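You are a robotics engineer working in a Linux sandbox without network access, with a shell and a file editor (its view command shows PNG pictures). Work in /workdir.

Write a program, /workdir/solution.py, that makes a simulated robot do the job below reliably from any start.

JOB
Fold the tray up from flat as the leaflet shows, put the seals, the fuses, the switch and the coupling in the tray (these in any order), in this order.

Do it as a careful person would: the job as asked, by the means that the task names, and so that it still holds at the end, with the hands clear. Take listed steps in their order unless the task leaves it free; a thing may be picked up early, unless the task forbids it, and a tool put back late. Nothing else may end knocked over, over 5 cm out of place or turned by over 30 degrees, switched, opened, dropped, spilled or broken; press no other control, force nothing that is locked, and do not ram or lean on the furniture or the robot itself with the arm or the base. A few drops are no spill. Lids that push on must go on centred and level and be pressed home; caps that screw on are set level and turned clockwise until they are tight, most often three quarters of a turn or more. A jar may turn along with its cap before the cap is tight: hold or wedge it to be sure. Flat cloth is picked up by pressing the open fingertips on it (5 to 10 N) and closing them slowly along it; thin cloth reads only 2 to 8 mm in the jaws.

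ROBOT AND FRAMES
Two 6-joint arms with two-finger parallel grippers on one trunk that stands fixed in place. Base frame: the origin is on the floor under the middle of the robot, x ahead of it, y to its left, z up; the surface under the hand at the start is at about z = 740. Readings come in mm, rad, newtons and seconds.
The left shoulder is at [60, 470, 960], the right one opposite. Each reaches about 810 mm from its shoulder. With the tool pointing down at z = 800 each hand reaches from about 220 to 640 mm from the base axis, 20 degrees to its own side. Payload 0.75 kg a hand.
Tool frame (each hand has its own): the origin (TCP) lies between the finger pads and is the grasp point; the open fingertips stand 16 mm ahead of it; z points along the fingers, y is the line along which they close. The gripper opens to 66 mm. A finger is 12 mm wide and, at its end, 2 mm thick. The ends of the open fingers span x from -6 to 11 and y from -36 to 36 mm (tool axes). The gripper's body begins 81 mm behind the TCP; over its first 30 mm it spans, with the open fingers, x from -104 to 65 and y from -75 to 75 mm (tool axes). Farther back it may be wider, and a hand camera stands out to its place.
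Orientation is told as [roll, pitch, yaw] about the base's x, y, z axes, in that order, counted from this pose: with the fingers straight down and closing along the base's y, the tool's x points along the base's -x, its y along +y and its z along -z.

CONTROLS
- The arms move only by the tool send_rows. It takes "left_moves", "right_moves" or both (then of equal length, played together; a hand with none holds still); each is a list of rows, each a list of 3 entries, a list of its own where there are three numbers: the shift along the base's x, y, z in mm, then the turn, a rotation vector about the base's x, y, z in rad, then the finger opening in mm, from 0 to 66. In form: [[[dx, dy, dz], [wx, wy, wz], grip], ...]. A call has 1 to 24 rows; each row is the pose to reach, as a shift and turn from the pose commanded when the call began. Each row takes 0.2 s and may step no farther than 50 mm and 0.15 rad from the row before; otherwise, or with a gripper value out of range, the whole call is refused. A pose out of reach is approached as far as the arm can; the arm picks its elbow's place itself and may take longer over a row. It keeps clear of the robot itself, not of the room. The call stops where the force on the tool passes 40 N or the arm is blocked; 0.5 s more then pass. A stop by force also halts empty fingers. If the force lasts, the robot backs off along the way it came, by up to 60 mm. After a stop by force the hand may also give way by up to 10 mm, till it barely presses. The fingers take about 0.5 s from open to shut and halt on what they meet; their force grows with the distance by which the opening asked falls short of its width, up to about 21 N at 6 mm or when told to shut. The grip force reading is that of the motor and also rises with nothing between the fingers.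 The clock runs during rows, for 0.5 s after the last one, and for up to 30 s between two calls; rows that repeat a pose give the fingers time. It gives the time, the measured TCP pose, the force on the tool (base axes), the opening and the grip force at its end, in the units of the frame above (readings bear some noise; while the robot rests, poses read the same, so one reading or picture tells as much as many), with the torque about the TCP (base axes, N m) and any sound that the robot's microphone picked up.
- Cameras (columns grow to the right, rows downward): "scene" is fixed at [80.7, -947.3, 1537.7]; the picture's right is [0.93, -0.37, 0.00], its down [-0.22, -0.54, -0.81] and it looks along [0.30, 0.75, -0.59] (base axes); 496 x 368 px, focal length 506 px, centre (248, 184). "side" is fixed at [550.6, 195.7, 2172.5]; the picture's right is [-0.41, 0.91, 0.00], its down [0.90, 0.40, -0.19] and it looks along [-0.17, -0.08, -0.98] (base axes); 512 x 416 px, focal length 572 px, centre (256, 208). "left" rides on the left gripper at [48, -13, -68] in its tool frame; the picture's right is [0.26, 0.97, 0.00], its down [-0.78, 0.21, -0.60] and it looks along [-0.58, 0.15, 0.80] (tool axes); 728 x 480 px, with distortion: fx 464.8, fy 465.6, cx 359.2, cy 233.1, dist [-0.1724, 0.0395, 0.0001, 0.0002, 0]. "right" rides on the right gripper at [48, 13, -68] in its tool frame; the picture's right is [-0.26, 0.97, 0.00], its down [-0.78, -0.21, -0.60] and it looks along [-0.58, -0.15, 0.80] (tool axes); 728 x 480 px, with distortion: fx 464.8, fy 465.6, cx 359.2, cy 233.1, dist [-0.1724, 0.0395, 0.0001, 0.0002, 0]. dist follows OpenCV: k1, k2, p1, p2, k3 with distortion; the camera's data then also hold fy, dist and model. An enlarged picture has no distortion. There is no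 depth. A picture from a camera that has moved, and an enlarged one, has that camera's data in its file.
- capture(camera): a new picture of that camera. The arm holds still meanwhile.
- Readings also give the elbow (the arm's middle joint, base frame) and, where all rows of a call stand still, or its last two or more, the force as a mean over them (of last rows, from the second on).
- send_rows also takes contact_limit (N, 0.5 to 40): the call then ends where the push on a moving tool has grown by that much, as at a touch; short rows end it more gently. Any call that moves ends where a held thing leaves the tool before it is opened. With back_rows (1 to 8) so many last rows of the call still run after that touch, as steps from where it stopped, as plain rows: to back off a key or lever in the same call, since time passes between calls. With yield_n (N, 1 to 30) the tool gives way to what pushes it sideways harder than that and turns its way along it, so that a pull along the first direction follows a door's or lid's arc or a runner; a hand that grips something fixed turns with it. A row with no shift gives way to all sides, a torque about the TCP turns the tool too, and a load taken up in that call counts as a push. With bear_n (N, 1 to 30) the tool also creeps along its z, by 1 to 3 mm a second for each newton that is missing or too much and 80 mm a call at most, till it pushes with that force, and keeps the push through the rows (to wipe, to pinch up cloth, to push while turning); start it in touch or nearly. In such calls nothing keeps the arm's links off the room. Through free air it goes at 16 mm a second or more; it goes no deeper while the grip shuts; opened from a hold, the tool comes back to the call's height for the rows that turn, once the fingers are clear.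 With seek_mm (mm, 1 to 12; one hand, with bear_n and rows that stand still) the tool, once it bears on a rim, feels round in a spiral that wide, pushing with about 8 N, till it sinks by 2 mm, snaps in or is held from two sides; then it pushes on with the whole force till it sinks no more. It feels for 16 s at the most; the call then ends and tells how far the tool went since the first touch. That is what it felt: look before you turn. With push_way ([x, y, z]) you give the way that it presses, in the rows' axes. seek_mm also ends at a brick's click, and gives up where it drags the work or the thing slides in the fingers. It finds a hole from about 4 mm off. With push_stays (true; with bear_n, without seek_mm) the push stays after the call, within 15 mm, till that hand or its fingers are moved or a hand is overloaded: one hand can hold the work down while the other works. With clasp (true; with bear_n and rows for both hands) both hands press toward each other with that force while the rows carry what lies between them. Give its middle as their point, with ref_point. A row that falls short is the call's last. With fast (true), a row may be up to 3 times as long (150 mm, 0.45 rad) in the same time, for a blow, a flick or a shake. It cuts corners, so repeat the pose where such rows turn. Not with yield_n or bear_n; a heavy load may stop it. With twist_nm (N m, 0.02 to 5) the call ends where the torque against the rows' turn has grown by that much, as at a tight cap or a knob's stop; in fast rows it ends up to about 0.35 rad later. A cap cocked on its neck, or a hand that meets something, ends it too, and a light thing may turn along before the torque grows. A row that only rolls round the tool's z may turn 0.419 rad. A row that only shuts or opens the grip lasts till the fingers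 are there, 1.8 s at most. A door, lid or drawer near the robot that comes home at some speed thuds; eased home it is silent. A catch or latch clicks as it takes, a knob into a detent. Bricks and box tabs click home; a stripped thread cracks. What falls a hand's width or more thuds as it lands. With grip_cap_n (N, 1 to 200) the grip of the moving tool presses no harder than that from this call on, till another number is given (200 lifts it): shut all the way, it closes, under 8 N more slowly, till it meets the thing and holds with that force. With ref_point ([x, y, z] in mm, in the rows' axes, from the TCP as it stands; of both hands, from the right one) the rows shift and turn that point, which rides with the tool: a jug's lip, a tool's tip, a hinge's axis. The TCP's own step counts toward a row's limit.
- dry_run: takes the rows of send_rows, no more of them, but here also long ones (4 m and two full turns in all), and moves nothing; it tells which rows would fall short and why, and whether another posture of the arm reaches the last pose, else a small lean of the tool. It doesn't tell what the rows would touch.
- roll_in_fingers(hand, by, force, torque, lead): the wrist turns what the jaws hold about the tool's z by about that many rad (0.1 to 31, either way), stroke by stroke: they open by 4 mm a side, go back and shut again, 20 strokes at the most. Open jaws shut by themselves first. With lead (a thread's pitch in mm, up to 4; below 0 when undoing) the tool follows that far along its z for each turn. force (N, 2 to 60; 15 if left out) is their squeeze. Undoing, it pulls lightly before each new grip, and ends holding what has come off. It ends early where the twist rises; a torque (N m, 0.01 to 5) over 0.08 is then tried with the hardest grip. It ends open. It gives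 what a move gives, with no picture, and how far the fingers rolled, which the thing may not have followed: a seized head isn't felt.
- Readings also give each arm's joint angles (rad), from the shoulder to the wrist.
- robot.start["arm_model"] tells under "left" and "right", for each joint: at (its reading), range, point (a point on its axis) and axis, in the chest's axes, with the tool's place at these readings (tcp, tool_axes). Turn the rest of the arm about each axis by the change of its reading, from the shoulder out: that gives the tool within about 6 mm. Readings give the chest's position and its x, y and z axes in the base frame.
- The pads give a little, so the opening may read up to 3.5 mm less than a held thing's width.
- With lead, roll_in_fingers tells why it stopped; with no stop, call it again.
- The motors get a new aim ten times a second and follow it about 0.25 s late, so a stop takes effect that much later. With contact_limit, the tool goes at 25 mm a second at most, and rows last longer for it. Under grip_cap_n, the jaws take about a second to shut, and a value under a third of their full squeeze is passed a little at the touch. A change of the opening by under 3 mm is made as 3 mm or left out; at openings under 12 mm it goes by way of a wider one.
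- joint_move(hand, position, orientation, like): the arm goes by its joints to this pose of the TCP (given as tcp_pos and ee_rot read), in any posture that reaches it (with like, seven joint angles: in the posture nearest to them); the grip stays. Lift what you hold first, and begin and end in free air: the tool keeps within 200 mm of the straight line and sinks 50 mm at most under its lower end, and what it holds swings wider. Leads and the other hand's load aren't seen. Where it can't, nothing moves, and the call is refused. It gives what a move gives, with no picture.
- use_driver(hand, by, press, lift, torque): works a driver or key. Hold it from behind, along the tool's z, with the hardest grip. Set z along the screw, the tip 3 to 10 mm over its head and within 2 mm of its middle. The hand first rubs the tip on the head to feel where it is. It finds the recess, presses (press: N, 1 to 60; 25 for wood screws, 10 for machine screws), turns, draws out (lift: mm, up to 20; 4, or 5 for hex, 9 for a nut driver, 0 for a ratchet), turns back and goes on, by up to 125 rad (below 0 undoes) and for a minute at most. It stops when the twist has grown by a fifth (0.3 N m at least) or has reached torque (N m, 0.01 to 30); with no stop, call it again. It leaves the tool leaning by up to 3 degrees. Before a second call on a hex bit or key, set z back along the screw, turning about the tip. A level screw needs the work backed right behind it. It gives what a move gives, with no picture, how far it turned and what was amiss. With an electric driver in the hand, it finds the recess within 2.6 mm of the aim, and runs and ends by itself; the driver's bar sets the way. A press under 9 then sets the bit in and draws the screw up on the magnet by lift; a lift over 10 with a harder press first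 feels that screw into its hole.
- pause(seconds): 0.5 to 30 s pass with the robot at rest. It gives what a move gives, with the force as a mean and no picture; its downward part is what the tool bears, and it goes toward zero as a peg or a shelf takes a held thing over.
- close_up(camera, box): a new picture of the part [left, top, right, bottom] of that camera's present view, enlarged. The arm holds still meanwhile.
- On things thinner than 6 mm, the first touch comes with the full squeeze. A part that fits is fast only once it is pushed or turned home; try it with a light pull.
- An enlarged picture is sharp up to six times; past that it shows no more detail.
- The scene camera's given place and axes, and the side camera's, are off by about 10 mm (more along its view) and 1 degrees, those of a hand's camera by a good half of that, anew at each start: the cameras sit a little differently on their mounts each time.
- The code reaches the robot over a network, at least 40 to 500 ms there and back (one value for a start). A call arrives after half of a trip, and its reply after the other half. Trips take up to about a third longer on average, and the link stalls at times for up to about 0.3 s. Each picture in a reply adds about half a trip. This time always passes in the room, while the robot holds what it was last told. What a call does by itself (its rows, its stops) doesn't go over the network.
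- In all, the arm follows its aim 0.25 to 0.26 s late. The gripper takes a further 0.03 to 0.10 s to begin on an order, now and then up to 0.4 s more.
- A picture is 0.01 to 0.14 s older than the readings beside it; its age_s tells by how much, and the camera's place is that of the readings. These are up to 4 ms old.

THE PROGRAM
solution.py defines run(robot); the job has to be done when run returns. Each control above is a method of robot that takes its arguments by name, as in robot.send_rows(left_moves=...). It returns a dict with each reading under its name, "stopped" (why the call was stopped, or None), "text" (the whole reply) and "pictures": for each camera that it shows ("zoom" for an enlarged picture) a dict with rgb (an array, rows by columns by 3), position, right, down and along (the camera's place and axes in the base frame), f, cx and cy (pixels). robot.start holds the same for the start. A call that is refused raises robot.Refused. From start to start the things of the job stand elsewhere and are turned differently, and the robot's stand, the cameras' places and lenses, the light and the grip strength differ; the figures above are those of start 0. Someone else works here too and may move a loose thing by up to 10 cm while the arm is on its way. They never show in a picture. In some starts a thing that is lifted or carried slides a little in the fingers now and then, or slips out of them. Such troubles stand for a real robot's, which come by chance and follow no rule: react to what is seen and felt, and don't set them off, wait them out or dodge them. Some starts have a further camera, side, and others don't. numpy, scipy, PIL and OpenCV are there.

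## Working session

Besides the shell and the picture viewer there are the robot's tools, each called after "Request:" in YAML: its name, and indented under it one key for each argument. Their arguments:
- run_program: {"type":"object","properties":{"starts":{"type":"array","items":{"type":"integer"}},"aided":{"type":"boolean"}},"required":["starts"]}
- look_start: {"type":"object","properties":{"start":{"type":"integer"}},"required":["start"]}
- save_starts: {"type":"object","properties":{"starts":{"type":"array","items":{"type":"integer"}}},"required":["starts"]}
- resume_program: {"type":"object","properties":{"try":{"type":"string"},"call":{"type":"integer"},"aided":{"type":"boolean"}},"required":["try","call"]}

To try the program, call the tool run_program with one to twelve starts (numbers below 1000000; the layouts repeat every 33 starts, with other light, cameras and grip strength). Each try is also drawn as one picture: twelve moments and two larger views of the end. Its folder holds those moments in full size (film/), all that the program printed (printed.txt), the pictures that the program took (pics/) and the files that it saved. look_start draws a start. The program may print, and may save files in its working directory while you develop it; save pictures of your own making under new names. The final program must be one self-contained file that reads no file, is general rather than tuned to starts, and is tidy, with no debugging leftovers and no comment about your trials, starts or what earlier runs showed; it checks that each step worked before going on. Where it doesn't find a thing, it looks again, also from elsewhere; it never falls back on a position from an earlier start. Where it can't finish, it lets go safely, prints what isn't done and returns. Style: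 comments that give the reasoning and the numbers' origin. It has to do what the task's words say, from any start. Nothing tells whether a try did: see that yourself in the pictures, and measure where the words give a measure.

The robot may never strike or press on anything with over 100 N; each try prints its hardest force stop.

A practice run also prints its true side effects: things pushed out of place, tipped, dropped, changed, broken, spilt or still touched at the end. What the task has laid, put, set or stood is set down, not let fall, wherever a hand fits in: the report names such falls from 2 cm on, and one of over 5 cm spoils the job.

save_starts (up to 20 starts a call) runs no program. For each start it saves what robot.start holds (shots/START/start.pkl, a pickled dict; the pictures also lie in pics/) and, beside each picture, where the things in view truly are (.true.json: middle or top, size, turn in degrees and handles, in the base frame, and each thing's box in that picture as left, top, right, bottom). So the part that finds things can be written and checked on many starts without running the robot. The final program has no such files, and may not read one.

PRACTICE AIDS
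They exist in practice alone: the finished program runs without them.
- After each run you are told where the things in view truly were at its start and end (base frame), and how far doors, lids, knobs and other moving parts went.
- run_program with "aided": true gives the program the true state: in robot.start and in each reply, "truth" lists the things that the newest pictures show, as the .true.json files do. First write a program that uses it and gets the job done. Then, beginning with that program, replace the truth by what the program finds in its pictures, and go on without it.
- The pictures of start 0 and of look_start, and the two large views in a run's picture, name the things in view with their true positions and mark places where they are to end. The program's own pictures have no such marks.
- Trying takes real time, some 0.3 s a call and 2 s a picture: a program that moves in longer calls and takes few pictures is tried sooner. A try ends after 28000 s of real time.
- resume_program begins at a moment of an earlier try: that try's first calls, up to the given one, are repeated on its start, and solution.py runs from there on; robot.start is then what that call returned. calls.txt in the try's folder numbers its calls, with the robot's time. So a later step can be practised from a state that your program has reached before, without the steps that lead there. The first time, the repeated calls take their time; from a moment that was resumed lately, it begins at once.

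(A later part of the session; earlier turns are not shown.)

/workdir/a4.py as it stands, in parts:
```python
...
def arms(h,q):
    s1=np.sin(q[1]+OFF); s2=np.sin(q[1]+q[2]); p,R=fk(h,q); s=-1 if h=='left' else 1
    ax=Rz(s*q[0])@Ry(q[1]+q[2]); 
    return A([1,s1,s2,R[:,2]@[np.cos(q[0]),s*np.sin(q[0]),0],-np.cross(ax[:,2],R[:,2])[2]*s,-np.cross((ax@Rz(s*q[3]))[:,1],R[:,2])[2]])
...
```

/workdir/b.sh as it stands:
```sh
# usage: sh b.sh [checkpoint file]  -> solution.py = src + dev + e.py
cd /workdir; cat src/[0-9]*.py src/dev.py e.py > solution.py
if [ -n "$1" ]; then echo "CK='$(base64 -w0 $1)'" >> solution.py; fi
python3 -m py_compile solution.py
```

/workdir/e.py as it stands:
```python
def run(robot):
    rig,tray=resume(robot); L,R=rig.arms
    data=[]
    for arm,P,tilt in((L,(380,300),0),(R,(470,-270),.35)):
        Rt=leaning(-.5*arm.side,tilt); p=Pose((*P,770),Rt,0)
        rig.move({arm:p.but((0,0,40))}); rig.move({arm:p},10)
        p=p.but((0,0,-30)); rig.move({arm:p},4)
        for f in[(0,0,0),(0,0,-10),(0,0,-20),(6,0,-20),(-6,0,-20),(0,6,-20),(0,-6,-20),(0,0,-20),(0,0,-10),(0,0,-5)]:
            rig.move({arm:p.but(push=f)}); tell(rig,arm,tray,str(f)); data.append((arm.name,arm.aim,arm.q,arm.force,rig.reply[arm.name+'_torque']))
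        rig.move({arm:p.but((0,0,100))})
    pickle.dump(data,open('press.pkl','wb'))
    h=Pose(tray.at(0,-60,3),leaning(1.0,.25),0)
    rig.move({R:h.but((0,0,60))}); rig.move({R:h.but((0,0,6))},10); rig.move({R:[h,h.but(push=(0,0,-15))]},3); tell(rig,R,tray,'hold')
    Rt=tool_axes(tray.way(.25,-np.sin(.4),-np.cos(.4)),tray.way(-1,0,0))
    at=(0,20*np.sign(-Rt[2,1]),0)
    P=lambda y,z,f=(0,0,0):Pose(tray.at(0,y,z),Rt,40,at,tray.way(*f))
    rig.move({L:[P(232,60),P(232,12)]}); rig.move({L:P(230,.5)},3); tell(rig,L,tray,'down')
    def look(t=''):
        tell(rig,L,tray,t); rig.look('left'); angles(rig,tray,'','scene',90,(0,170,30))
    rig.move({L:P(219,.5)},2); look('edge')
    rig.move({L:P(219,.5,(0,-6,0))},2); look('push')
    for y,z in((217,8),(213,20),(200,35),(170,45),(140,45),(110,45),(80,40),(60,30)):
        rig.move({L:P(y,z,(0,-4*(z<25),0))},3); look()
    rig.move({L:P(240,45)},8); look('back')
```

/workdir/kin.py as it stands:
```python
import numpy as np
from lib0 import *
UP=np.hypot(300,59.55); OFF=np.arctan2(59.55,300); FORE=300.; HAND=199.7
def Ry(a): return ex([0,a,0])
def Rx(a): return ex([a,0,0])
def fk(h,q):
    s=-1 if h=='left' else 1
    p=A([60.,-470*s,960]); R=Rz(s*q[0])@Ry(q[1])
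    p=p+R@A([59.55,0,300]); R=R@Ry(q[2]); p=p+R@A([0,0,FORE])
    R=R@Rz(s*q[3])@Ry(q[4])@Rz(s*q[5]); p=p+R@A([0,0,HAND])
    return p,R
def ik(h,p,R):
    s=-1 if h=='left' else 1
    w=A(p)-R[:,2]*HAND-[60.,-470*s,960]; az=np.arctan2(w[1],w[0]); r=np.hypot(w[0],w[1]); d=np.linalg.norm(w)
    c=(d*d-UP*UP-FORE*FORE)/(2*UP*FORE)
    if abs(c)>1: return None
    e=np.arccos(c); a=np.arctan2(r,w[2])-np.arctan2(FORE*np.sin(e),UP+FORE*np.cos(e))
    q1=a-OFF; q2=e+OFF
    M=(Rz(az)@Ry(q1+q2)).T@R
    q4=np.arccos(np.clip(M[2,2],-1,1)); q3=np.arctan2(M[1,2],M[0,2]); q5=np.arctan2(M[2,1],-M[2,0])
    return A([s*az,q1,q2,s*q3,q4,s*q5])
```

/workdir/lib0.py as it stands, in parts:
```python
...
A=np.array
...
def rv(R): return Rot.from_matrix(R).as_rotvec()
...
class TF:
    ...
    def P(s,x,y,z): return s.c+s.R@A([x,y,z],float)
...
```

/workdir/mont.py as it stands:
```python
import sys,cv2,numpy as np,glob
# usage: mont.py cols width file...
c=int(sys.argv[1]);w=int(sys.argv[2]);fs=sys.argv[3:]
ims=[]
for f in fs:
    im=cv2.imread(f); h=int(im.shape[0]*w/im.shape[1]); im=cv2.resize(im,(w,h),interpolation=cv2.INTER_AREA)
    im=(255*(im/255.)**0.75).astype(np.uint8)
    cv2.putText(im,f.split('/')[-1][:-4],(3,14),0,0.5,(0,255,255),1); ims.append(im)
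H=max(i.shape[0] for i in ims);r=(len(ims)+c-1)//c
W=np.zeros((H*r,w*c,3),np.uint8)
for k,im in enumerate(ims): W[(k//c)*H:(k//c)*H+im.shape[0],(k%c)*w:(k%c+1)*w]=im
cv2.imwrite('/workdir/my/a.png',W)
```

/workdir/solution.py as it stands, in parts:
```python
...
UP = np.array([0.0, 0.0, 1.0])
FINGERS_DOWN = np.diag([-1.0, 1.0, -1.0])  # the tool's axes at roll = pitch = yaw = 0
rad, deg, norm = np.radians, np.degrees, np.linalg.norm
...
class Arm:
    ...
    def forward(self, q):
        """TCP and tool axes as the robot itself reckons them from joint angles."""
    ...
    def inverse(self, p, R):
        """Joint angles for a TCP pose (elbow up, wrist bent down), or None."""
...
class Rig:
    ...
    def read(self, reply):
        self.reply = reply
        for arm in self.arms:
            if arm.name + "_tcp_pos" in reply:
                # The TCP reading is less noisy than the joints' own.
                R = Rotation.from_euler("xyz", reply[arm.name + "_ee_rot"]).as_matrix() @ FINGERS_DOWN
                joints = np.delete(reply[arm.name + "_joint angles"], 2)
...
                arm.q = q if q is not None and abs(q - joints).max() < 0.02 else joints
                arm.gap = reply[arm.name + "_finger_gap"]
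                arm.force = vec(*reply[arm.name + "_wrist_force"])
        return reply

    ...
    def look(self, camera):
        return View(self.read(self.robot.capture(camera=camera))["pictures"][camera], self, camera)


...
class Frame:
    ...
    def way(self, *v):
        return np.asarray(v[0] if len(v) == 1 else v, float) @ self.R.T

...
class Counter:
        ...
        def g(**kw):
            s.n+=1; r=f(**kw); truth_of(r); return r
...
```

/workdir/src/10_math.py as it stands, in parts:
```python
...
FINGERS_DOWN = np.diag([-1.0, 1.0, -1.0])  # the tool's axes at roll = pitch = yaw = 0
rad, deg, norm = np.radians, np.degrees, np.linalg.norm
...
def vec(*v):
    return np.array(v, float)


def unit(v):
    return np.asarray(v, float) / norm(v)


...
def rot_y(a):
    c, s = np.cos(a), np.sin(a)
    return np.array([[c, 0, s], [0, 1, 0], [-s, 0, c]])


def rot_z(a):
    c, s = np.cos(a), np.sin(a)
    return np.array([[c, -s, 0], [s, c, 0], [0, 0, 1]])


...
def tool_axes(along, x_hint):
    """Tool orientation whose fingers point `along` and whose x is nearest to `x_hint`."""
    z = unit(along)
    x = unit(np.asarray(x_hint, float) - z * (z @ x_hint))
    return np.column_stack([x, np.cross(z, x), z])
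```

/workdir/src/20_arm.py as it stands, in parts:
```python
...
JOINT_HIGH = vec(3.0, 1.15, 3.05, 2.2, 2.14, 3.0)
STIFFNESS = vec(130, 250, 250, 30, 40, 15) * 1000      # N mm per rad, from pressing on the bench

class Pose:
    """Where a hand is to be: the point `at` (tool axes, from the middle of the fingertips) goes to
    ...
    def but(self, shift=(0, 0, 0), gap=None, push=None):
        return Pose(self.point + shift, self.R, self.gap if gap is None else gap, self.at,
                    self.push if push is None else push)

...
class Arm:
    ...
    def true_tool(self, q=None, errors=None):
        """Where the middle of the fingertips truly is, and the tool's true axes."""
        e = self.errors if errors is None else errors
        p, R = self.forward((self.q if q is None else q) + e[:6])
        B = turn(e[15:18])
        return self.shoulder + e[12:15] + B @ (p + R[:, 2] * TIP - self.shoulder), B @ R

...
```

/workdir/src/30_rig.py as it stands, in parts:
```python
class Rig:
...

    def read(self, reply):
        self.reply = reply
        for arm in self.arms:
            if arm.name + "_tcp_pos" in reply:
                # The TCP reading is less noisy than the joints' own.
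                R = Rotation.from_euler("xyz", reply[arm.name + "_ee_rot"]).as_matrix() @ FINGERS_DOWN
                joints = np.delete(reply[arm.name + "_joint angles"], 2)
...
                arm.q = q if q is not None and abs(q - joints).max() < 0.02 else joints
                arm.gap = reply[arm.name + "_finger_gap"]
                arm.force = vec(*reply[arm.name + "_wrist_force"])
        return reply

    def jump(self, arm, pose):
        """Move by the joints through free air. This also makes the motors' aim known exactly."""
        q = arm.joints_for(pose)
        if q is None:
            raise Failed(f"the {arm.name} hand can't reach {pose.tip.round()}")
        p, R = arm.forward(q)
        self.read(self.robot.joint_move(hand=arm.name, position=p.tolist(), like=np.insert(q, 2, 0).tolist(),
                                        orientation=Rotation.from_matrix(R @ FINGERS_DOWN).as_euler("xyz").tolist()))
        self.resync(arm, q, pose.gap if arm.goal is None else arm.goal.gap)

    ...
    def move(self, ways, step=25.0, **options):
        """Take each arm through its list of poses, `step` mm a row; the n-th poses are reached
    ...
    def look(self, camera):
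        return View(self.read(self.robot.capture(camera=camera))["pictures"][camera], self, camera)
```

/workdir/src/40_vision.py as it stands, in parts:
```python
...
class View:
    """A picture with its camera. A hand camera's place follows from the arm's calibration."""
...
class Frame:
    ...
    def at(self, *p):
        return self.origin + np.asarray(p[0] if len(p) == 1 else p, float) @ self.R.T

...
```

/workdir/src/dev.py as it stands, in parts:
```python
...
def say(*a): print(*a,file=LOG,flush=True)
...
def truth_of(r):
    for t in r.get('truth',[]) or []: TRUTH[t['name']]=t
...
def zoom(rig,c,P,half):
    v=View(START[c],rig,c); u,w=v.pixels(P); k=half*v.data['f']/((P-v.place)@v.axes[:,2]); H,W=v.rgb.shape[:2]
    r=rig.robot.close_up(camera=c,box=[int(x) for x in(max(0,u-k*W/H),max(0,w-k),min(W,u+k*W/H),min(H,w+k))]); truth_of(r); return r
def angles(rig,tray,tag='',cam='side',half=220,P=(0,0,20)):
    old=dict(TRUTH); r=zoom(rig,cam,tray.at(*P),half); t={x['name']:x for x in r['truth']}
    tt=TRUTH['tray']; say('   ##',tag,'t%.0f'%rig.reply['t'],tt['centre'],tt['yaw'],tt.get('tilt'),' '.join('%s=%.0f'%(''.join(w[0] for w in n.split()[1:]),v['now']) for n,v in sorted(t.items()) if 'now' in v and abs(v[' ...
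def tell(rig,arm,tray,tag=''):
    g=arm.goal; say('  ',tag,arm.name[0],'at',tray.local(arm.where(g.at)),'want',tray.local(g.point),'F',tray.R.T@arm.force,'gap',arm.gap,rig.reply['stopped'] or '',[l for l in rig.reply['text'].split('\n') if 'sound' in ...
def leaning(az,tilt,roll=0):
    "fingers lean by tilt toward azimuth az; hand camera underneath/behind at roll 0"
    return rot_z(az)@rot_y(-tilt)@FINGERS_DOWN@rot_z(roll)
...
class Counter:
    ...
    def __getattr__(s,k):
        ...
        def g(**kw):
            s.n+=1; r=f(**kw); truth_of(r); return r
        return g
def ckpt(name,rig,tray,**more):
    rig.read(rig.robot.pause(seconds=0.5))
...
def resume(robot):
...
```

Request:
resume_program:
  try: "009_start28"
  call: 25
  aided: true

```text
start 28: the program crashed; ended at 83 s after 32 calls; force stops 0; side effects: spares is still touched; picture: runs/010_start28/film.png
truly, at the start (base frame, mm): tray middle [336.0, 2.0, 741.0], turned -93.0 degrees; seals middle [235.0, 368.0, 751.0], turned 68.0 degrees; tray inside top [340.0, 1.0, 743.0], turned -93.0 degrees; fuses middle [249.0, -272.0, 750.0], turned 147.0 degrees; switch middle [467.0, 201.0, 752.0], turned -29.0 degrees; coupling middle [213.0, -202.0, 755.0], turned -114.0 degrees; tray right front ear middle [237.0, -127.0, 741.0], turned to 0.0 degrees (shut 90.0, open 0.0); tray right outer wall middle [328.0, -133.0, 741.0], turned to 0.0 degrees (shut 90.0, open 0.0); tray left outer wall middle [344.0, 136.0, 741.0], turned to 0.0 degrees (shut 90.0, open 0.0); tray left wall top middle [345.0, 166.0, 741.0], turned to 0.0 degrees (shut 90.0, open 0.0); tray left inner wall middle [347.0, 195.0, 741.0], turned to 0.0 degrees (shut 90.0, open 0.0); tray front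 wall middle [243.0, 7.0, 741.0], turned to 0.0 degrees (shut 90.0, open 0.0); tray right wall top middle [326.0, -163.0, 741.0], turned to 0.0 degrees (shut 90.0, open 0.0); tray left front ear middle [252.0, 141.0, 741.0], turned to 0.0 degrees (shut 90.0, open 0.0); tray right inner wall middle [325.0, -192.0, 741.0], turned to 0.0 degrees (shut 90.0, open 0.0); tray left back ear middle [435.0, 130.0, 741.0], turned to 0.0 degrees (shut 90.0, open 0.0)
truly, at the end (base frame, mm): tray middle [336.0, 2.0, 741.0], turned -93.0 degrees; seals middle [235.0, 368.0, 751.0], turned 68.0 degrees; tray inside top [340.0, 1.0, 743.0], turned -93.0 degrees; fuses middle [249.0, -272.0, 750.0], turned 147.0 degrees; switch middle [467.0, 201.0, 752.0], turned -29.0 degrees; coupling middle [213.0, -202.0, 755.0], turned -114.0 degrees; tray left inner wall middle [347.0, 196.0, 742.0], turned to -0.0 degrees (shut 90.0, open 0.0); tray left wall top middle [346.0, 166.0, 742.0], turned to -0.0 degrees (shut 90.0, open 0.0); tray right outer wall middle [328.0, -133.0, 742.0], turned to 0.0 degrees (shut 90.0, open 0.0); tray left outer wall middle [344.0, 136.0, 742.0], turned to 0.0 degrees (shut 90.0, open 0.0); tray right wall top middle [326.0, -163.0, 742.0], turned to -0.0 degrees (shut 90.0, open 0.0); tray front wall middle [243.0, 7.0, 742.0], turned to 0.0 degrees (shut 90.0, open 0.0); tray right front ear middle [237.0, -127.0, 742.0], turned to 0.0 degrees (shut 90.0, open 0.0); tray back wall middle [429.0, -4.0, 742.0], turned to 0.0 degrees (shut 90.0, open 0.0); tray right back ear middle [420.0, -138.0, 742.0], turned to 0.0 degrees (shut 90.0, open 0.0); tray left front ear middle [252.0, 141.0, 742.0], turned to 0.0 degrees (shut 90.0, open 0.0)
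truly, parts that move: tray right front ear turns from 90 (shut) to 0 (open) degrees: 0 at the start, 0 to 0 on the way, 0 at the end; tray right outer wall turns from 90 (shut) to 0 (open) degrees: 0 at the start, 0 to 0 on the way, 0 at the end; tray left outer wall turns from 90 (shut) to 0 (open) degrees: 0 at the start, 0 to 0 on the way, 0 at the end; tray left wall top turns from 90 (shut) to 0 (open) degrees: 0 at the start, 0 to 0 on the way, -0 at the end; tray left inner wall turns from 90 (shut) to 0 (open) degrees: 0 at the start, 0 to 0 on the way, -0 at the end; tray front wall turns from 90 (shut) to 0 (open) degrees: 0 at the start, 0 to 0 on the way, 0 at the end; tray right wall top turns from 90 (shut) to 0 (open) degrees: 0 at the start, 0 to 0 on the way, -0 at the end; tray left front ear turns from 90 (shut) to 0 (open) degrees: 0 at the start, 0 to 0 on the way, 0 at the end
Traceback (most recent call last):
  File "solution.py", line 516, in run
    rig.move({L:[P(232,60),P(232,12)]}); rig.move({L:P(230,.5)},3); tell(rig,L,tray,'down')
                                         ~~~~~~~~^^^^^^^^^^^^^^^^^
  File "solution.py", line 232, in move
    return self.play({arm: arm.aims_along(poses) for arm, poses in fine.items()}, **options)
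                           ~~~~~~~~~~~~~~^^^^^^^
  File "solution.py", line 173, in aims_along
    raise Failed(f"the {self.name} hand can't reach {pose.tip.round()}")
<run_path>.Failed: the left hand can't reach [353. 209. 751.]
```

```bash
cd /workdir; d=$(ls -d runs/*|tail -1); cat $d/log.txt | cut -c1-170; python3 mont.py 6 320 $(ls $d/pics/*.png | grep -v 000_ | tail -22|head -18)
```

```text
   (0, 0, 0) l at [ 22.2 304.3   0.5] want [ 20.8 304.9   0. ] F [ 2.4 -0.4  4.5] gap 0.0  
   (0, 0, -10) l at [ 21.5 304.8  -0.6] want [ 20.8 304.9   0. ] F [ 4.9 -0.9 14.5] gap 0.0  
   (0, 0, -20) l at [ 21.6 304.9  -0.5] want [ 20.8 304.9   0. ] F [ 6.3 -1.6 22. ] gap 0.0  
   (6, 0, -20) l at [ 27.6 305.3   0.3] want [ 20.8 304.9   0. ] F [-5.7  2.5 -0.5] gap 0.0  
   (-6, 0, -20) l at [ 21.2 306.1  -0. ] want [ 20.8 304.9   0. ] F [16.4 -0.2 18.5] gap 0.0  
   (0, 6, -20) l at [ 20.1 307.9  -0.5] want [ 20.8 304.9   0. ] F [ 1.9 -8.4  6.9] gap 0.0  
   (0, -6, -20) l at [ 20.6 300.9  -0.3] want [ 20.8 304.9   0. ] F [2.  6.  4.8] gap 0.0  
   (0, 0, -20) l at [ 19.9 298.8  -0.3] want [ 20.8 304.9   0. ] F [ 6.6 -9.6 10.5] gap 0.0  
   (0, 0, -10) l at [ 19.6 305.3  -0.6] want [ 20.8 304.9   0. ] F [ 0.2 -1.1 -7.3] gap 0.0  
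   (0, 0, -5) l at [ 20.5 305.3   0.3] want [ 20.8 304.9   0. ] F [ 2.8 -2.2 -6.9] gap 0.0  
   (0, 0, 0) r at [ 150.5 -256.8    3.4] want [ 149.4 -257.6    0. ] F [-9.1 -5.3 12. ] gap 0.0  
   (0, 0, -10) r at [ 150.5 -257.     3.2] want [ 149.4 -257.6    0. ] F [ 3.   2.6 15.3] gap 0.0  
   (0, 0, -20) r at [ 150.4 -257.     3.1] want [ 149.4 -257.6    0. ] F [10.5  5.7 18.8] gap 0.0  
   (6, 0, -20) r at [ 150.6 -257.4    3.4] want [ 149.4 -257.6    0. ] F [-0.5  3.7  5.8] gap 0.0  
   (-6, 0, -20) r at [ 147.5 -259.     3.1] want [ 149.4 -257.6    0. ] F [17.5  4.9 20.9] gap 0.0  
   (0, 6, -20) r at [ 147.  -257.9    3.3] want [ 149.4 -257.6    0. ] F [ 3.3 -5.8 10.7] gap 0.0  
   (0, -6, -20) r at [ 147.1 -258.4    2.8] want [ 149.4 -257.6    0. ] F [ 9.9 15.8 23.3] gap 0.0  
   (0, 0, -20) r at [ 147.1 -258.1    3.1] want [ 149.4 -257.6    0. ] F [-3.1 -3.  15.1] gap 0.0  
   (0, 0, -10) r at [ 148.2 -256.8    3.9] want [ 149.4 -257.6    0. ] F [3.3 1.5 1.9] gap 0.0  
   (0, 0, -5) r at [ 148.5 -256.3    4.1] want [ 149.4 -257.6    0. ] F [-1.9 -1.6 -1.1] gap 0.0  
   hold r at [ -1.3 -60.5   5.1] want [  0. -60.   3.] F [ 4.8 10.1 20.6] gap 0.0  
ls: cannot access 'runs/010_start28/pics/*.png': No such file or directory
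Traceback (most recent call last):
  File "/workdir/mont.py", line 9, in <module>
    H=max(i.shape[0] for i in ims);r=(len(ims)+c-1)//c
ValueError: max() iterable argument is empty
```

View /workdir/my/a.png

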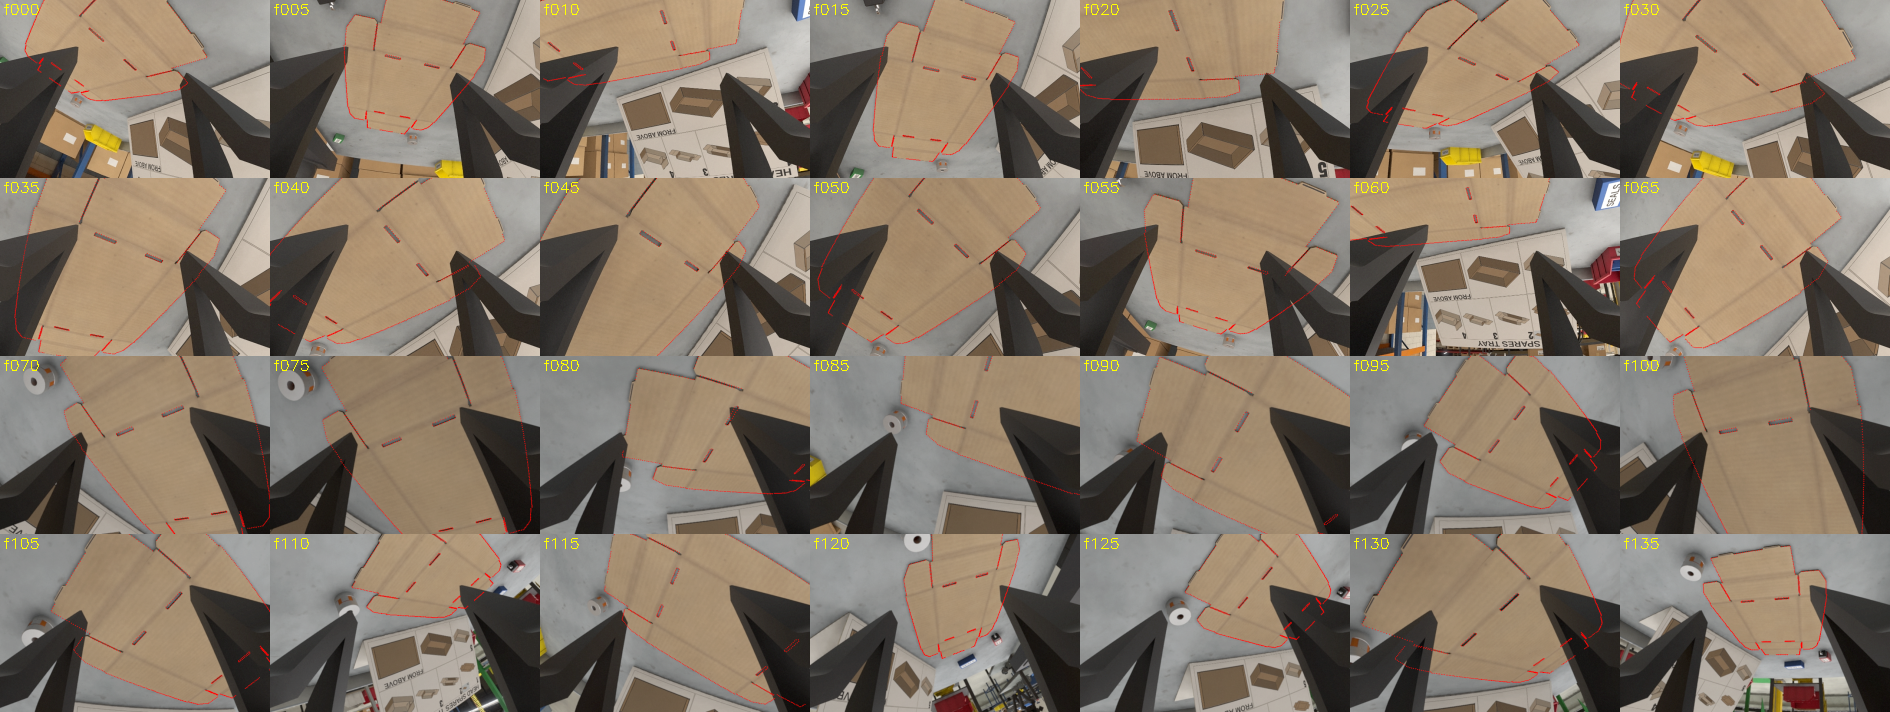

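```bash
cd /workdir; cat > mock.py <<'E'
"""Kinematic stand-in, only to check reach and syntax of solution.py offline. usage: mock.py [start]"""
import sys,os,runpy,pickle,base64,numpy as np,time
os.makedirs('/tmp/mk',exist_ok=True); os.chdir('/tmp/mk')
G=runpy.run_path('/workdir/solution.py'); g=G['run'].__globals__
from scipy.spatial.transform import Rotation as Rot
class M:
    class Refused(Exception): pass
    def __init__(s):
        s.st=pickle.load(open('/workdir/shots/%s/start.pkl'%(sys.argv[1] if len(sys.argv)>1 else 28),'rb')); s.arms={h:g['Arm'](h) for h in('left','right')}; s.t=0; s.n=0
        s.P={h:(np.array(s.st[h+'_tcp_pos']),Rot.from_euler('xyz',s.st[h+'_ee_rot']).as_matrix()@g['FINGERS_DOWN']) for h in s.arms}; s.g={h:66 for h in s.arms}
        if 'CK' in g:
            d=pickle.loads(base64.b64decode(g['CK']))
            for h,a in zip(s.arms,d['arms']): s.P[h]=s.arms[h].forward(a['aim'])
        s.start=s.rep(); s.start['pictures']=s.st['pictures']
    def rep(s):
        r=dict(stopped=None,text='',t=s.t,truth=[]); s.n+=1
        for h,(p,R) in s.P.items():
            q=s.arms[h].inverse(p,R)
            r.update({h+'_tcp_pos':p.tolist(),h+'_ee_rot':Rot.from_matrix(R@g['FINGERS_DOWN']).as_euler('xyz').tolist(),h+'_joint angles':np.insert(q,2,0).tolist(),h+'_finger_gap':s.g[h],h+'_wrist_force':[0,0,0],h+'_torque':[0,0,0]})
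        return r
    def send_rows(s,**k):
        for h in s.arms:
            rows=k.get(h+'_moves')
            if rows:
                pp,RR=np.zeros(3),np.eye(3)
                for d,w,gap in rows:
                    R=g['turn'](w)
                    assert np.linalg.norm(d-pp)<=50 and np.linalg.norm(g['rotvec'](R@RR.T))<=.15 and 0<=gap<=66,'row refused'
                    pp,RR=np.array(d),R
                s.P[h]=(s.P[h][0]+pp,RR@s.P[h][1]); s.g[h]=gap; n=len(rows)
        s.t+=.2*n+.8; return s.rep()
    def joint_move(s,hand,position,orientation,like=None): s.P[hand]=(np.array(position),Rot.from_euler('xyz',orientation).as_matrix()@g['FINGERS_DOWN']); return s.rep()
    def pause(s,seconds): return s.rep()
    def capture(s,camera): r=s.rep(); r['pictures']=s.st['pictures']; return r
    def close_up(s,camera,box): r=s.rep(); r['pictures']={'zoom':s.st['pictures'][camera]}; return r
g['MOCK']=True
m=M(); G['run'](m); print('mock ok: calls',m.n,'t %.0f'%m.t)
E
cat > a6.py <<'E'
from kin import *
np.set_printoptions(precision=2,suppress=True,linewidth=200)
def jac(h,q):
    p,R=fk(h,q); J=[]
    for j in range(6):
        p2,R2=fk(h,q+1e-5*np.eye(6)[j]); J.append(np.r_[(p2-p)/1e-2,rv(R2@R.T)/1e-5])
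    return A(J)
D=pickle.load(open('runs/010_start28/press.pkl','rb'))
for h in('left','right'):
    d=[x for x in D if x[0]==h]; X=A([x[1]-x[2] for x in d]); Y=A([jac(h,x[2])@np.r_[x[3],x[4]] for x in d])
    for j in range(6):
        c=np.polyfit(X[:,j],Y[:,j],1); print(h,j,c,'range',np.ptp(X[:,j]).round(3),'rms',(Y[:,j]-np.polyval(c,X[:,j])).std().round(2))
E
python3 a6.py; python3 - <<'E'
import re
s=open('/workdir/e.py').read()
a=s.index("    data=[]"); b=s.index("    h=Pose")
s=s[:a]+s[b:]
s=s.replace("tray.way(.25,-np.sin(.4),-np.cos(.4))","tray.way(-.2,-np.sin(.4),-np.cos(.4))")
open('/workdir/e.py','w').write(s)
E
sh b.sh runs/009_start28/cal.ck; python3 mock.py 2>&1 | tail -2
```

```text
left 0 [-147.22   -0.31] range 0.032 rms 0.27
left 1 [-193.54   -3.59] range 0.067 rms 0.85
left 2 [-348.34   -1.51] range 0.032 rms 0.86
left 3 [-59.61   0.05] range 0.033 rms 0.17
left 4 [-110.46   -0.56] range 0.042 rms 0.39
left 5 [-6.87  0.01] range 0.01 rms 0.06
right 0 [-143.23    0.15] range 0.047 rms 0.37
right 1 [-201.42   -3.65] range 0.074 rms 0.81
right 2 [-374.39   -1.47] range 0.043 rms 0.81
right 3 [-11.29   0.01] range 0.03 rms 0.32
right 4 [-114.84   -0.13] range 0.057 rms 0.64
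right 5 [-2.53 -0.04] range 0.049 rms 0.09
mock ok: calls 39 t 39
```

```bash
cd /workdir; sed -i 's/STIFFNESS = vec(130, 250, 250, 30, 40, 15) \* 1000 /STIFFNESS = vec(145, 200, 360, 55, 110, 30) * 1000/' src/20_arm.py; sh b.sh runs/009_start28/cal.ck
```

```text
(no output)
```

Request:
resume_program:
  try: "009_start28"
  call: 25
  aided: true

```text
start 28: the program crashed; ended at 53 s after 8 calls; force stops 0; side effects: spares is still touched; spares left inner is still touched; picture: runs/011_start28/film.png
truly, at the start (base frame, mm): tray middle [336.0, 2.0, 741.0], turned -93.0 degrees; seals middle [235.0, 368.0, 751.0], turned 68.0 degrees; tray inside top [340.0, 1.0, 743.0], turned -93.0 degrees; fuses middle [249.0, -272.0, 750.0], turned 147.0 degrees; switch middle [467.0, 201.0, 752.0], turned -29.0 degrees; coupling middle [213.0, -202.0, 755.0], turned -114.0 degrees; tray right front ear middle [237.0, -127.0, 741.0], turned to 0.0 degrees (shut 90.0, open 0.0); tray right outer wall middle [328.0, -133.0, 741.0], turned to 0.0 degrees (shut 90.0, open 0.0); tray left outer wall middle [344.0, 136.0, 741.0], turned to 0.0 degrees (shut 90.0, open 0.0); tray left wall top middle [345.0, 166.0, 741.0], turned to 0.0 degrees (shut 90.0, open 0.0); tray left inner wall middle [347.0, 195.0, 741.0], turned to 0.0 degrees (shut 90.0, open 0.0); tray front wall middle [243.0, 7.0, 741.0], turned to 0.0 degrees (shut 90.0, open 0.0); tray right wall top middle [326.0, -163.0, 741.0], turned to 0.0 degrees (shut 90.0, open 0.0); tray left front ear middle [252.0, 141.0, 741.0], turned to 0.0 degrees (shut 90.0, open 0.0); tray right inner wall middle [325.0, -192.0, 741.0], turned to 0.0 degrees (shut 90.0, open 0.0); tray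 left back ear middle [435.0, 130.0, 741.0], turned to 0.0 degrees (shut 90.0, open 0.0)
truly, at the end (base frame, mm): tray middle [337.0, 2.0, 741.0], turned -93.0 degrees; seals middle [235.0, 368.0, 751.0], turned 68.0 degrees; tray inside top [341.0, 2.0, 743.0], turned -93.0 degrees; fuses middle [249.0, -272.0, 750.0], turned 147.0 degrees; switch middle [467.0, 201.0, 752.0], turned -29.0 degrees; coupling middle [213.0, -202.0, 755.0], turned -114.0 degrees; tray left inner wall middle [348.0, 196.0, 742.0], turned to -0.0 degrees (shut 90.0, open 0.0); tray left wall top middle [346.0, 167.0, 742.0], turned to -0.0 degrees (shut 90.0, open 0.0); tray right outer wall middle [329.0, -132.0, 742.0], turned to 0.0 degrees (shut 90.0, open 0.0); tray left outer wall middle [344.0, 137.0, 741.0], turned to 0.0 degrees (shut 90.0, open 0.0); tray right wall top middle [327.0, -162.0, 742.0], turned to -0.0 degrees (shut 90.0, open 0.0); tray front wall middle [244.0, 8.0, 742.0], turned to 0.0 degrees (shut 90.0, open 0.0); tray right front ear middle [237.0, -126.0, 742.0], turned to 0.0 degrees (shut 90.0, open 0.0); tray left back ear middle [436.0, 131.0, 742.0], turned to 0.0 degrees (shut 90.0, open 0.0); tray back wall middle [430.0, -3.0, 742.0], turned to 0.0 degrees (shut 90.0, open 0.0); tray right back ear middle [420.0, -137.0, 742.0], turned to 0.0 degrees (shut 90.0, open 0.0)
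truly, parts that move: tray right front ear turns from 90 (shut) to 0 (open) degrees: 0 at the start, 0 to 0 on the way, 0 at the end; tray right outer wall turns from 90 (shut) to 0 (open) degrees: 0 at the start, 0 to 0 on the way, 0 at the end; tray left outer wall turns from 90 (shut) to 0 (open) degrees: 0 at the start, 0 to 0 on the way, 0 at the end; tray left wall top turns from 90 (shut) to 0 (open) degrees: 0 at the start, 0 to 0 on the way, -0 at the end; tray left inner wall turns from 90 (shut) to 0 (open) degrees: 0 at the start, 0 to 0 on the way, -0 at the end; tray front wall turns from 90 (shut) to 0 (open) degrees: 0 at the start, 0 to 0 on the way, 0 at the end; tray right wall top turns from 90 (shut) to 0 (open) degrees: 0 at the start, 0 to 0 on the way, -0 at the end; tray left front ear turns from 90 (shut) to 0 (open) degrees: 0 at the start, 0 to 0 on the way, 0 at the end
Traceback (most recent call last):
  File "solution.py", line 510, in run
    rig.move({L:P(219,.5)},2); look('edge')
                               ~~~~^^^^^^^^
  File "solution.py", line 509, in look
    tell(rig,L,tray,t); rig.look('left'); angles(rig,tray,'','scene',90,(0,170,30))
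                                          ~~~~~~^^^^^^^^^^^^^^^^^^^^^^^^^^^^^^^^^^^
  File "solution.py", line 457, in angles
    tt=TRUTH['tray']; say('   ##',tag,'t%.0f'%rig.reply['t'],tt['centre'],tt['yaw'],tt.get('tilt'),' '.join('%s=%.0f'%(''.join(w[0] for w in n.split()[1:]),v['now']) for n,v in sorted(t.items()) if 'now' in v and abs(v['now'])>.4))
                                              ~~~~~~~~~^^^^^
KeyError: 't'
```

```bash
cd /workdir; d=$(ls -d runs/*|tail -1); cat $d/log.txt | cut -c1-170; python3 mont.py 6 320 $(ls $d/pics/*.png | grep -v 000_ | tail -22|head -18)
```

```text
   hold r at [ -1.3 -59.3   5. ] want [  0. -60.   3.] F [ 4.8  8.7 26. ] gap 0.0  
   down l at [  0.7 229.5   1.2] want [ -0.  230.    0.5] F [-11.7   6.4   7.2] gap 40.1  
   edge l at [  0.6 219.8   1.2] want [  0.  219.    0.5] F [-10.    7.1   5.6] gap 40.1  
```

View /workdir/my/a.png

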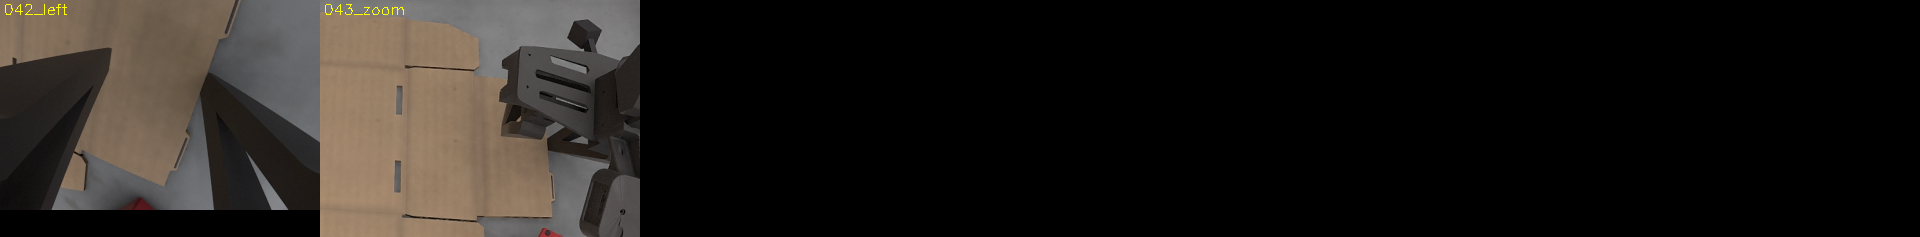

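```bash
cd /workdir; python3 - <<'E'
s=open('src/30_rig.py').read()
a=s.index("    def read("); b=s.index("    def jump(")
s=s[:a]+'''    def read(self, reply):
        self.reply = reply
        for arm in self.arms:
            # The TCP reading is less noisy than the joints' own.
            R = Rotation.from_euler("xyz", reply[arm.name + "_ee_rot"]).as_matrix() @ FINGERS_DOWN
            joints = np.delete(reply[arm.name + "_joint angles"], 2)
            q = arm.inverse(vec(*reply[arm.name + "_tcp_pos"]), R)
            arm.q = q if q is not None and abs(q - joints).max() < 0.02 else joints
            arm.gap = reply[arm.name + "_finger_gap"]
            arm.force = vec(*reply[arm.name + "_wrist_force"])
        return reply

'''+s[b:]
s=s.replace('View(self.read(self.robot.capture(camera=camera))["pictures"][camera], self, camera)','View(self.robot.capture(camera=camera)["pictures"][camera], self, camera)')
open('src/30_rig.py','w').write(s)
s=open('src/dev.py').read()
s=s.replace("s.n+=1; r=f(**kw); truth_of(r); return r","s.n+=1; r=f(**kw); truth_of(r)\n            if k=='capture' and not hasattr(s,'k'): s.k=1; say('capture keys',list(r),r['text'][:200])\n            return r")
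open('src/dev.py','w').write(s)
E
sh b.sh runs/009_start28/cal.ck
```

```text
(no output)
```

Request:
resume_program:
  try: "009_start28"
  call: 25
  aided: true

```text
start 28: the program ran to its end; ended at 85 s after 38 calls; force stops 0; side effects: spares is still touched; picture: runs/012_start28/film.png
truly, at the start (base frame, mm): tray middle [336.0, 2.0, 741.0], turned -93.0 degrees; seals middle [235.0, 368.0, 751.0], turned 68.0 degrees; tray inside top [340.0, 1.0, 743.0], turned -93.0 degrees; fuses middle [249.0, -272.0, 750.0], turned 147.0 degrees; switch middle [467.0, 201.0, 752.0], turned -29.0 degrees; coupling middle [213.0, -202.0, 755.0], turned -114.0 degrees; tray right front ear middle [237.0, -127.0, 741.0], turned to 0.0 degrees (shut 90.0, open 0.0); tray right outer wall middle [328.0, -133.0, 741.0], turned to 0.0 degrees (shut 90.0, open 0.0); tray left outer wall middle [344.0, 136.0, 741.0], turned to 0.0 degrees (shut 90.0, open 0.0); tray left wall top middle [345.0, 166.0, 741.0], turned to 0.0 degrees (shut 90.0, open 0.0); tray left inner wall middle [347.0, 195.0, 741.0], turned to 0.0 degrees (shut 90.0, open 0.0); tray front wall middle [243.0, 7.0, 741.0], turned to 0.0 degrees (shut 90.0, open 0.0); tray right wall top middle [326.0, -163.0, 741.0], turned to 0.0 degrees (shut 90.0, open 0.0); tray left front ear middle [252.0, 141.0, 741.0], turned to 0.0 degrees (shut 90.0, open 0.0); tray right inner wall middle [325.0, -192.0, 741.0], turned to 0.0 degrees (shut 90.0, open 0.0); tray left back ear middle [435.0, 130.0, 741.0], turned to 0.0 degrees (shut 90.0, open 0.0)
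truly, at the end (base frame, mm): tray middle [337.0, 1.0, 741.0], turned -94.0 degrees; seals middle [235.0, 368.0, 751.0], turned 68.0 degrees; tray inside top [341.0, 0.0, 743.0], turned -94.0 degrees; fuses middle [249.0, -272.0, 750.0], turned 147.0 degrees; switch middle [467.0, 201.0, 752.0], turned -29.0 degrees; coupling middle [213.0, -202.0, 755.0], turned -114.0 degrees; tray left inner wall middle [349.0, 185.0, 762.0], turned to 44.4 degrees (shut 90.0, open 0.0); tray right outer wall middle [328.0, -134.0, 741.0], turned to 0.0 degrees (shut 90.0, open 0.0); tray left wall top middle [347.0, 165.0, 742.0], turned to 5.0 degrees (shut 90.0, open 0.0); tray right wall top middle [326.0, -164.0, 742.0], turned to -0.0 degrees (shut 90.0, open 0.0); tray front wall middle [244.0, 7.0, 742.0], turned to 0.0 degrees (shut 90.0, open 0.0); tray right front ear middle [237.0, -128.0, 742.0], turned to 0.0 degrees (shut 90.0, open 0.0); tray left outer wall middle [346.0, 135.0, 741.0], turned to -0.0 degrees (shut 90.0, open 0.0); tray back wall middle [430.0, -5.0, 742.0], turned to 0.0 degrees (shut 90.0, open 0.0); tray right back ear middle [420.0, -139.0, 742.0], turned to 0.0 degrees (shut 90.0, open 0.0); tray right inner wall middle [324.0, -193.0, 742.0], turned to -0.0 degrees (shut 90.0, open 0.0)
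truly, parts that move: tray right front ear turns from 90 (shut) to 0 (open) degrees: 0 at the start, 0 to 0 on the way, 0 at the end; tray right outer wall turns from 90 (shut) to 0 (open) degrees: 0 at the start, 0 to 0 on the way, 0 at the end; tray left outer wall turns from 90 (shut) to 0 (open) degrees: 0 at the start, -0.1 to 3.5 on the way, -0 at the end; tray left wall top turns from 90 (shut) to 0 (open) degrees: 0 at the start, 0 to 21.5 on the way, 5 at the end; tray left inner wall turns from 90 (shut) to 0 (open) degrees: 0 at the start, 0 to 107.9 on the way, 44.4 at the end; tray front wall turns from 90 (shut) to 0 (open) degrees: 0 at the start, 0 to 0 on the way, 0 at the end; tray right wall top turns from 90 (shut) to 0 (open) degrees: 0 at the start, 0 to 0 on the way, -0 at the end; tray left front ear turns from 90 (shut) to 0 (open) degrees: 0 at the start, 0 to 0 on the way, 0 at the end
```

```bash
cd /workdir; d=$(ls -d runs/*|tail -1); cat $d/log.txt | cut -c1-170; python3 mont.py 6 320 $(ls $d/pics/*.png | grep -v 000_ | tail -18)
```

```text
   hold r at [ -2.1 -59.5   5. ] want [  0. -60.   3.] F [ 2.2  5.5 23.9] gap 0.0  
   down l at [  0.8 229.    1.1] want [ -0.  230.    0.5] F [-11.8   6.6   7.4] gap 40.1  
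   edge l at [  0.2 219.4   1.3] want [  0.  219.    0.5] F [-9.   5.8  4.7] gap 40.1  
   ##  t52 [336.0, 2.0, 741.0] -93.0 0 
   push l at [  0.8 218.2   1.1] want [  0.  219.    0.5] F [-3.6  9.7 -4.6] gap 41.1  
   ##  t54 [336.0, 2.0, 741.0] -93.0 0 
    l at [  1.2 218.1   8.7] want [  0. 217.   8.] F [-1.   7.8 -9.5] gap 40.8  
   ##  t56 [336.0, 2.0, 741.0] -93.0 0 liw=2 low=2 lwt=2
    l at [  1.6 216.   20.9] want [  0. 213.  20.] F [-1.1  9.1 -7.5] gap 41.1  
   ##  t58 [336.0, 2.0, 741.0] -93.0 0 liw=7 low=4 lwt=7
    l at [  1.4 207.7  34.4] want [ -0. 200.  35.] F [-2.4  8.7 -6.2] gap 40.8  
   ##  t61 [336.0, 2.0, 741.0] -93.0 0 liw=16 lwt=22
    l at [  2.8 169.5  53.1] want [  0. 170.  45.] F [-8.3  8.6 15.4] gap 39.4  
   ##  t65 [337.0, 1.0, 741.0] -94.0 0 liw=82 lwt=6
    l at [  1.7 140.5  47. ] want [ -0. 140.  45.] F [-9.2  8.5  4.7] gap 39.8  
   ##  t68 [337.0, 1.0, 741.0] -94.0 0 liw=108 lwt=15
    l at [ -0.9 111.   43.6] want [ -0. 110.  45.] F [-10.2   8.7   3.1] gap 40.1  
   ##  t72 [337.0, 1.0, 741.0] -94.0 0 liw=58 low=1 lwt=7
    l at [-0.6 80.7 39.2] want [ 0. 80. 40.] F [-10.6   9.7   4.2] gap 40.1  
   ##  t75 [337.0, 1.0, 741.0] -94.0 0 liw=58 low=1 lwt=7
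    l at [ 4.2 64.  30.8] want [-0. 60. 30.] F [-12.9  19.4   7.1] gap 40.1  
   ##  t78 [337.0, 1.0, 741.0] -94.0 0 liw=58 low=1 lwt=7
   back l at [  0.6 239.7  45.5] want [  0. 240.  45.] F [10.4 -6.  -8. ] gap 40.1  
   ##  t84 [337.0, 1.0, 741.0] -94.0 0 liw=44 lwt=5
```

View /workdir/my/a.png

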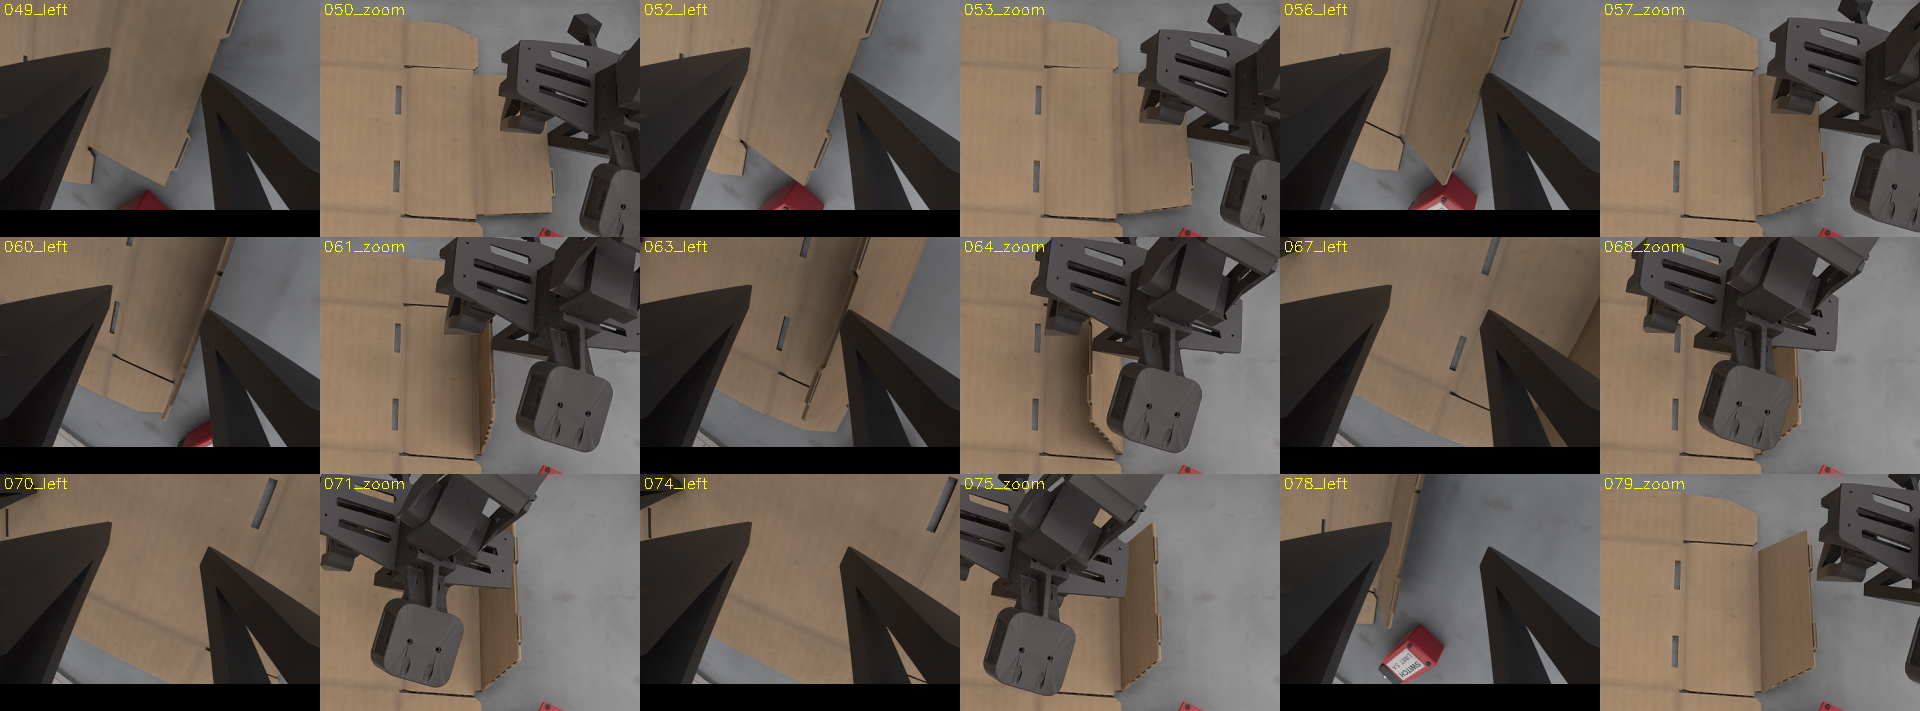

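```bash
cd /workdir
cat > e.py <<'E'
def run(robot):
    rig,tray=resume(robot); L,R=rig.arms
    h=Pose(tray.at(-35,-55,3),leaning(tray.yaw+1.45,.5),0,(8,0,0))
    rig.move({R:h.but((0,0,60))}); rig.move({R:h.but((0,0,6))},10); rig.move({R:[h,h.but(push=(0,0,-20))]},3); tell(rig,R,tray,'hold')
    Rt=tray.R@rot_y(.12)@leaning(-np.pi/2,.5)
    gap=50; at=(8,gap/2*np.sign(Rt[0,1]),0)
    def P(a,r,f=0):
        u=vec(np.cos(rad(a)),0,np.sin(rad(a)))
        return Pose(tray.at(vec(66.5,50,1.5)+r*u),Rt,gap,at,tray.way(-f*u))
    def look(t=''):
        tell(rig,L,tray,t); angles(rig,tray,'','scene',130,(30,0,30))
    rig.move({L:[P(0,62).but((0,0,70)),P(0,62).but((0,0,10))]}); rig.move({L:P(0,60).but((0,0,-1))},3); tell(rig,L,tray,'down')
    rig.move({L:[P(0,53).but((0,0,-1)),P(0,53,7).but((0,0,-1))]},2); look('push')
    for a0,a1 in((0,20),(20,45)):
        rig.move({L:[P(a,53,7) for a in range(a0+5,a1+1,5)]},3); look(a1)
    rig.move({L:[P(45,53),P(35,62),P(10,62)]},5); look('let go')
    for a in (90,120,150,170):
        b=max(10,(a-60)*.5)
        rig.move({L:[P(b,64),P(b,44)]+[P(x,44) for x in np.arange(b+10,a,10)]+[P(a,44)]},6); look(a)
        rig.move({L:[P(x,44) for x in np.arange(a-10,(a-35)*.55,-10)]},8); look('let go')
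        rig.move({L:P((a-35)*.55,64)})
    rig.read(rig.robot.pause(seconds=30)); look('30s')
    rig.move({L:L.goal.but((0,50,100)),R:R.goal.but((0,0,100),push=(0,0,0))})
    rig.move({R:R.goal.but((0,-200,50))}); angles(rig,tray)
    if 'MOCK' in globals(): return
    out=[]; cam=START['side']['position']
    for k in range(2):
        p=vec(520,260,980); d=unit(p-cam); z=unit(vec(.8,-.6,0)-d*(d@vec(.8,-.6,0))); Rr=tool_axes(z,d)@rot_z(k*np.pi/2)
        r=rig.read(rig.robot.joint_move(hand='left',position=p.tolist(),orientation=Rotation.from_matrix(Rr@FINGERS_DOWN).as_euler('xyz').tolist()))
        r=zoom(rig,'side',p-z*85,135); out.append((r['pictures']['zoom'],L.true_tool(),L.gap))
    pickle.dump(out,open('grip.pkl','wb'))
E
sh b.sh runs/009_start28/cal.ck; python3 mock.py 2>&1 | tail -2
```

```text
mock ok: calls 41 t 64
```

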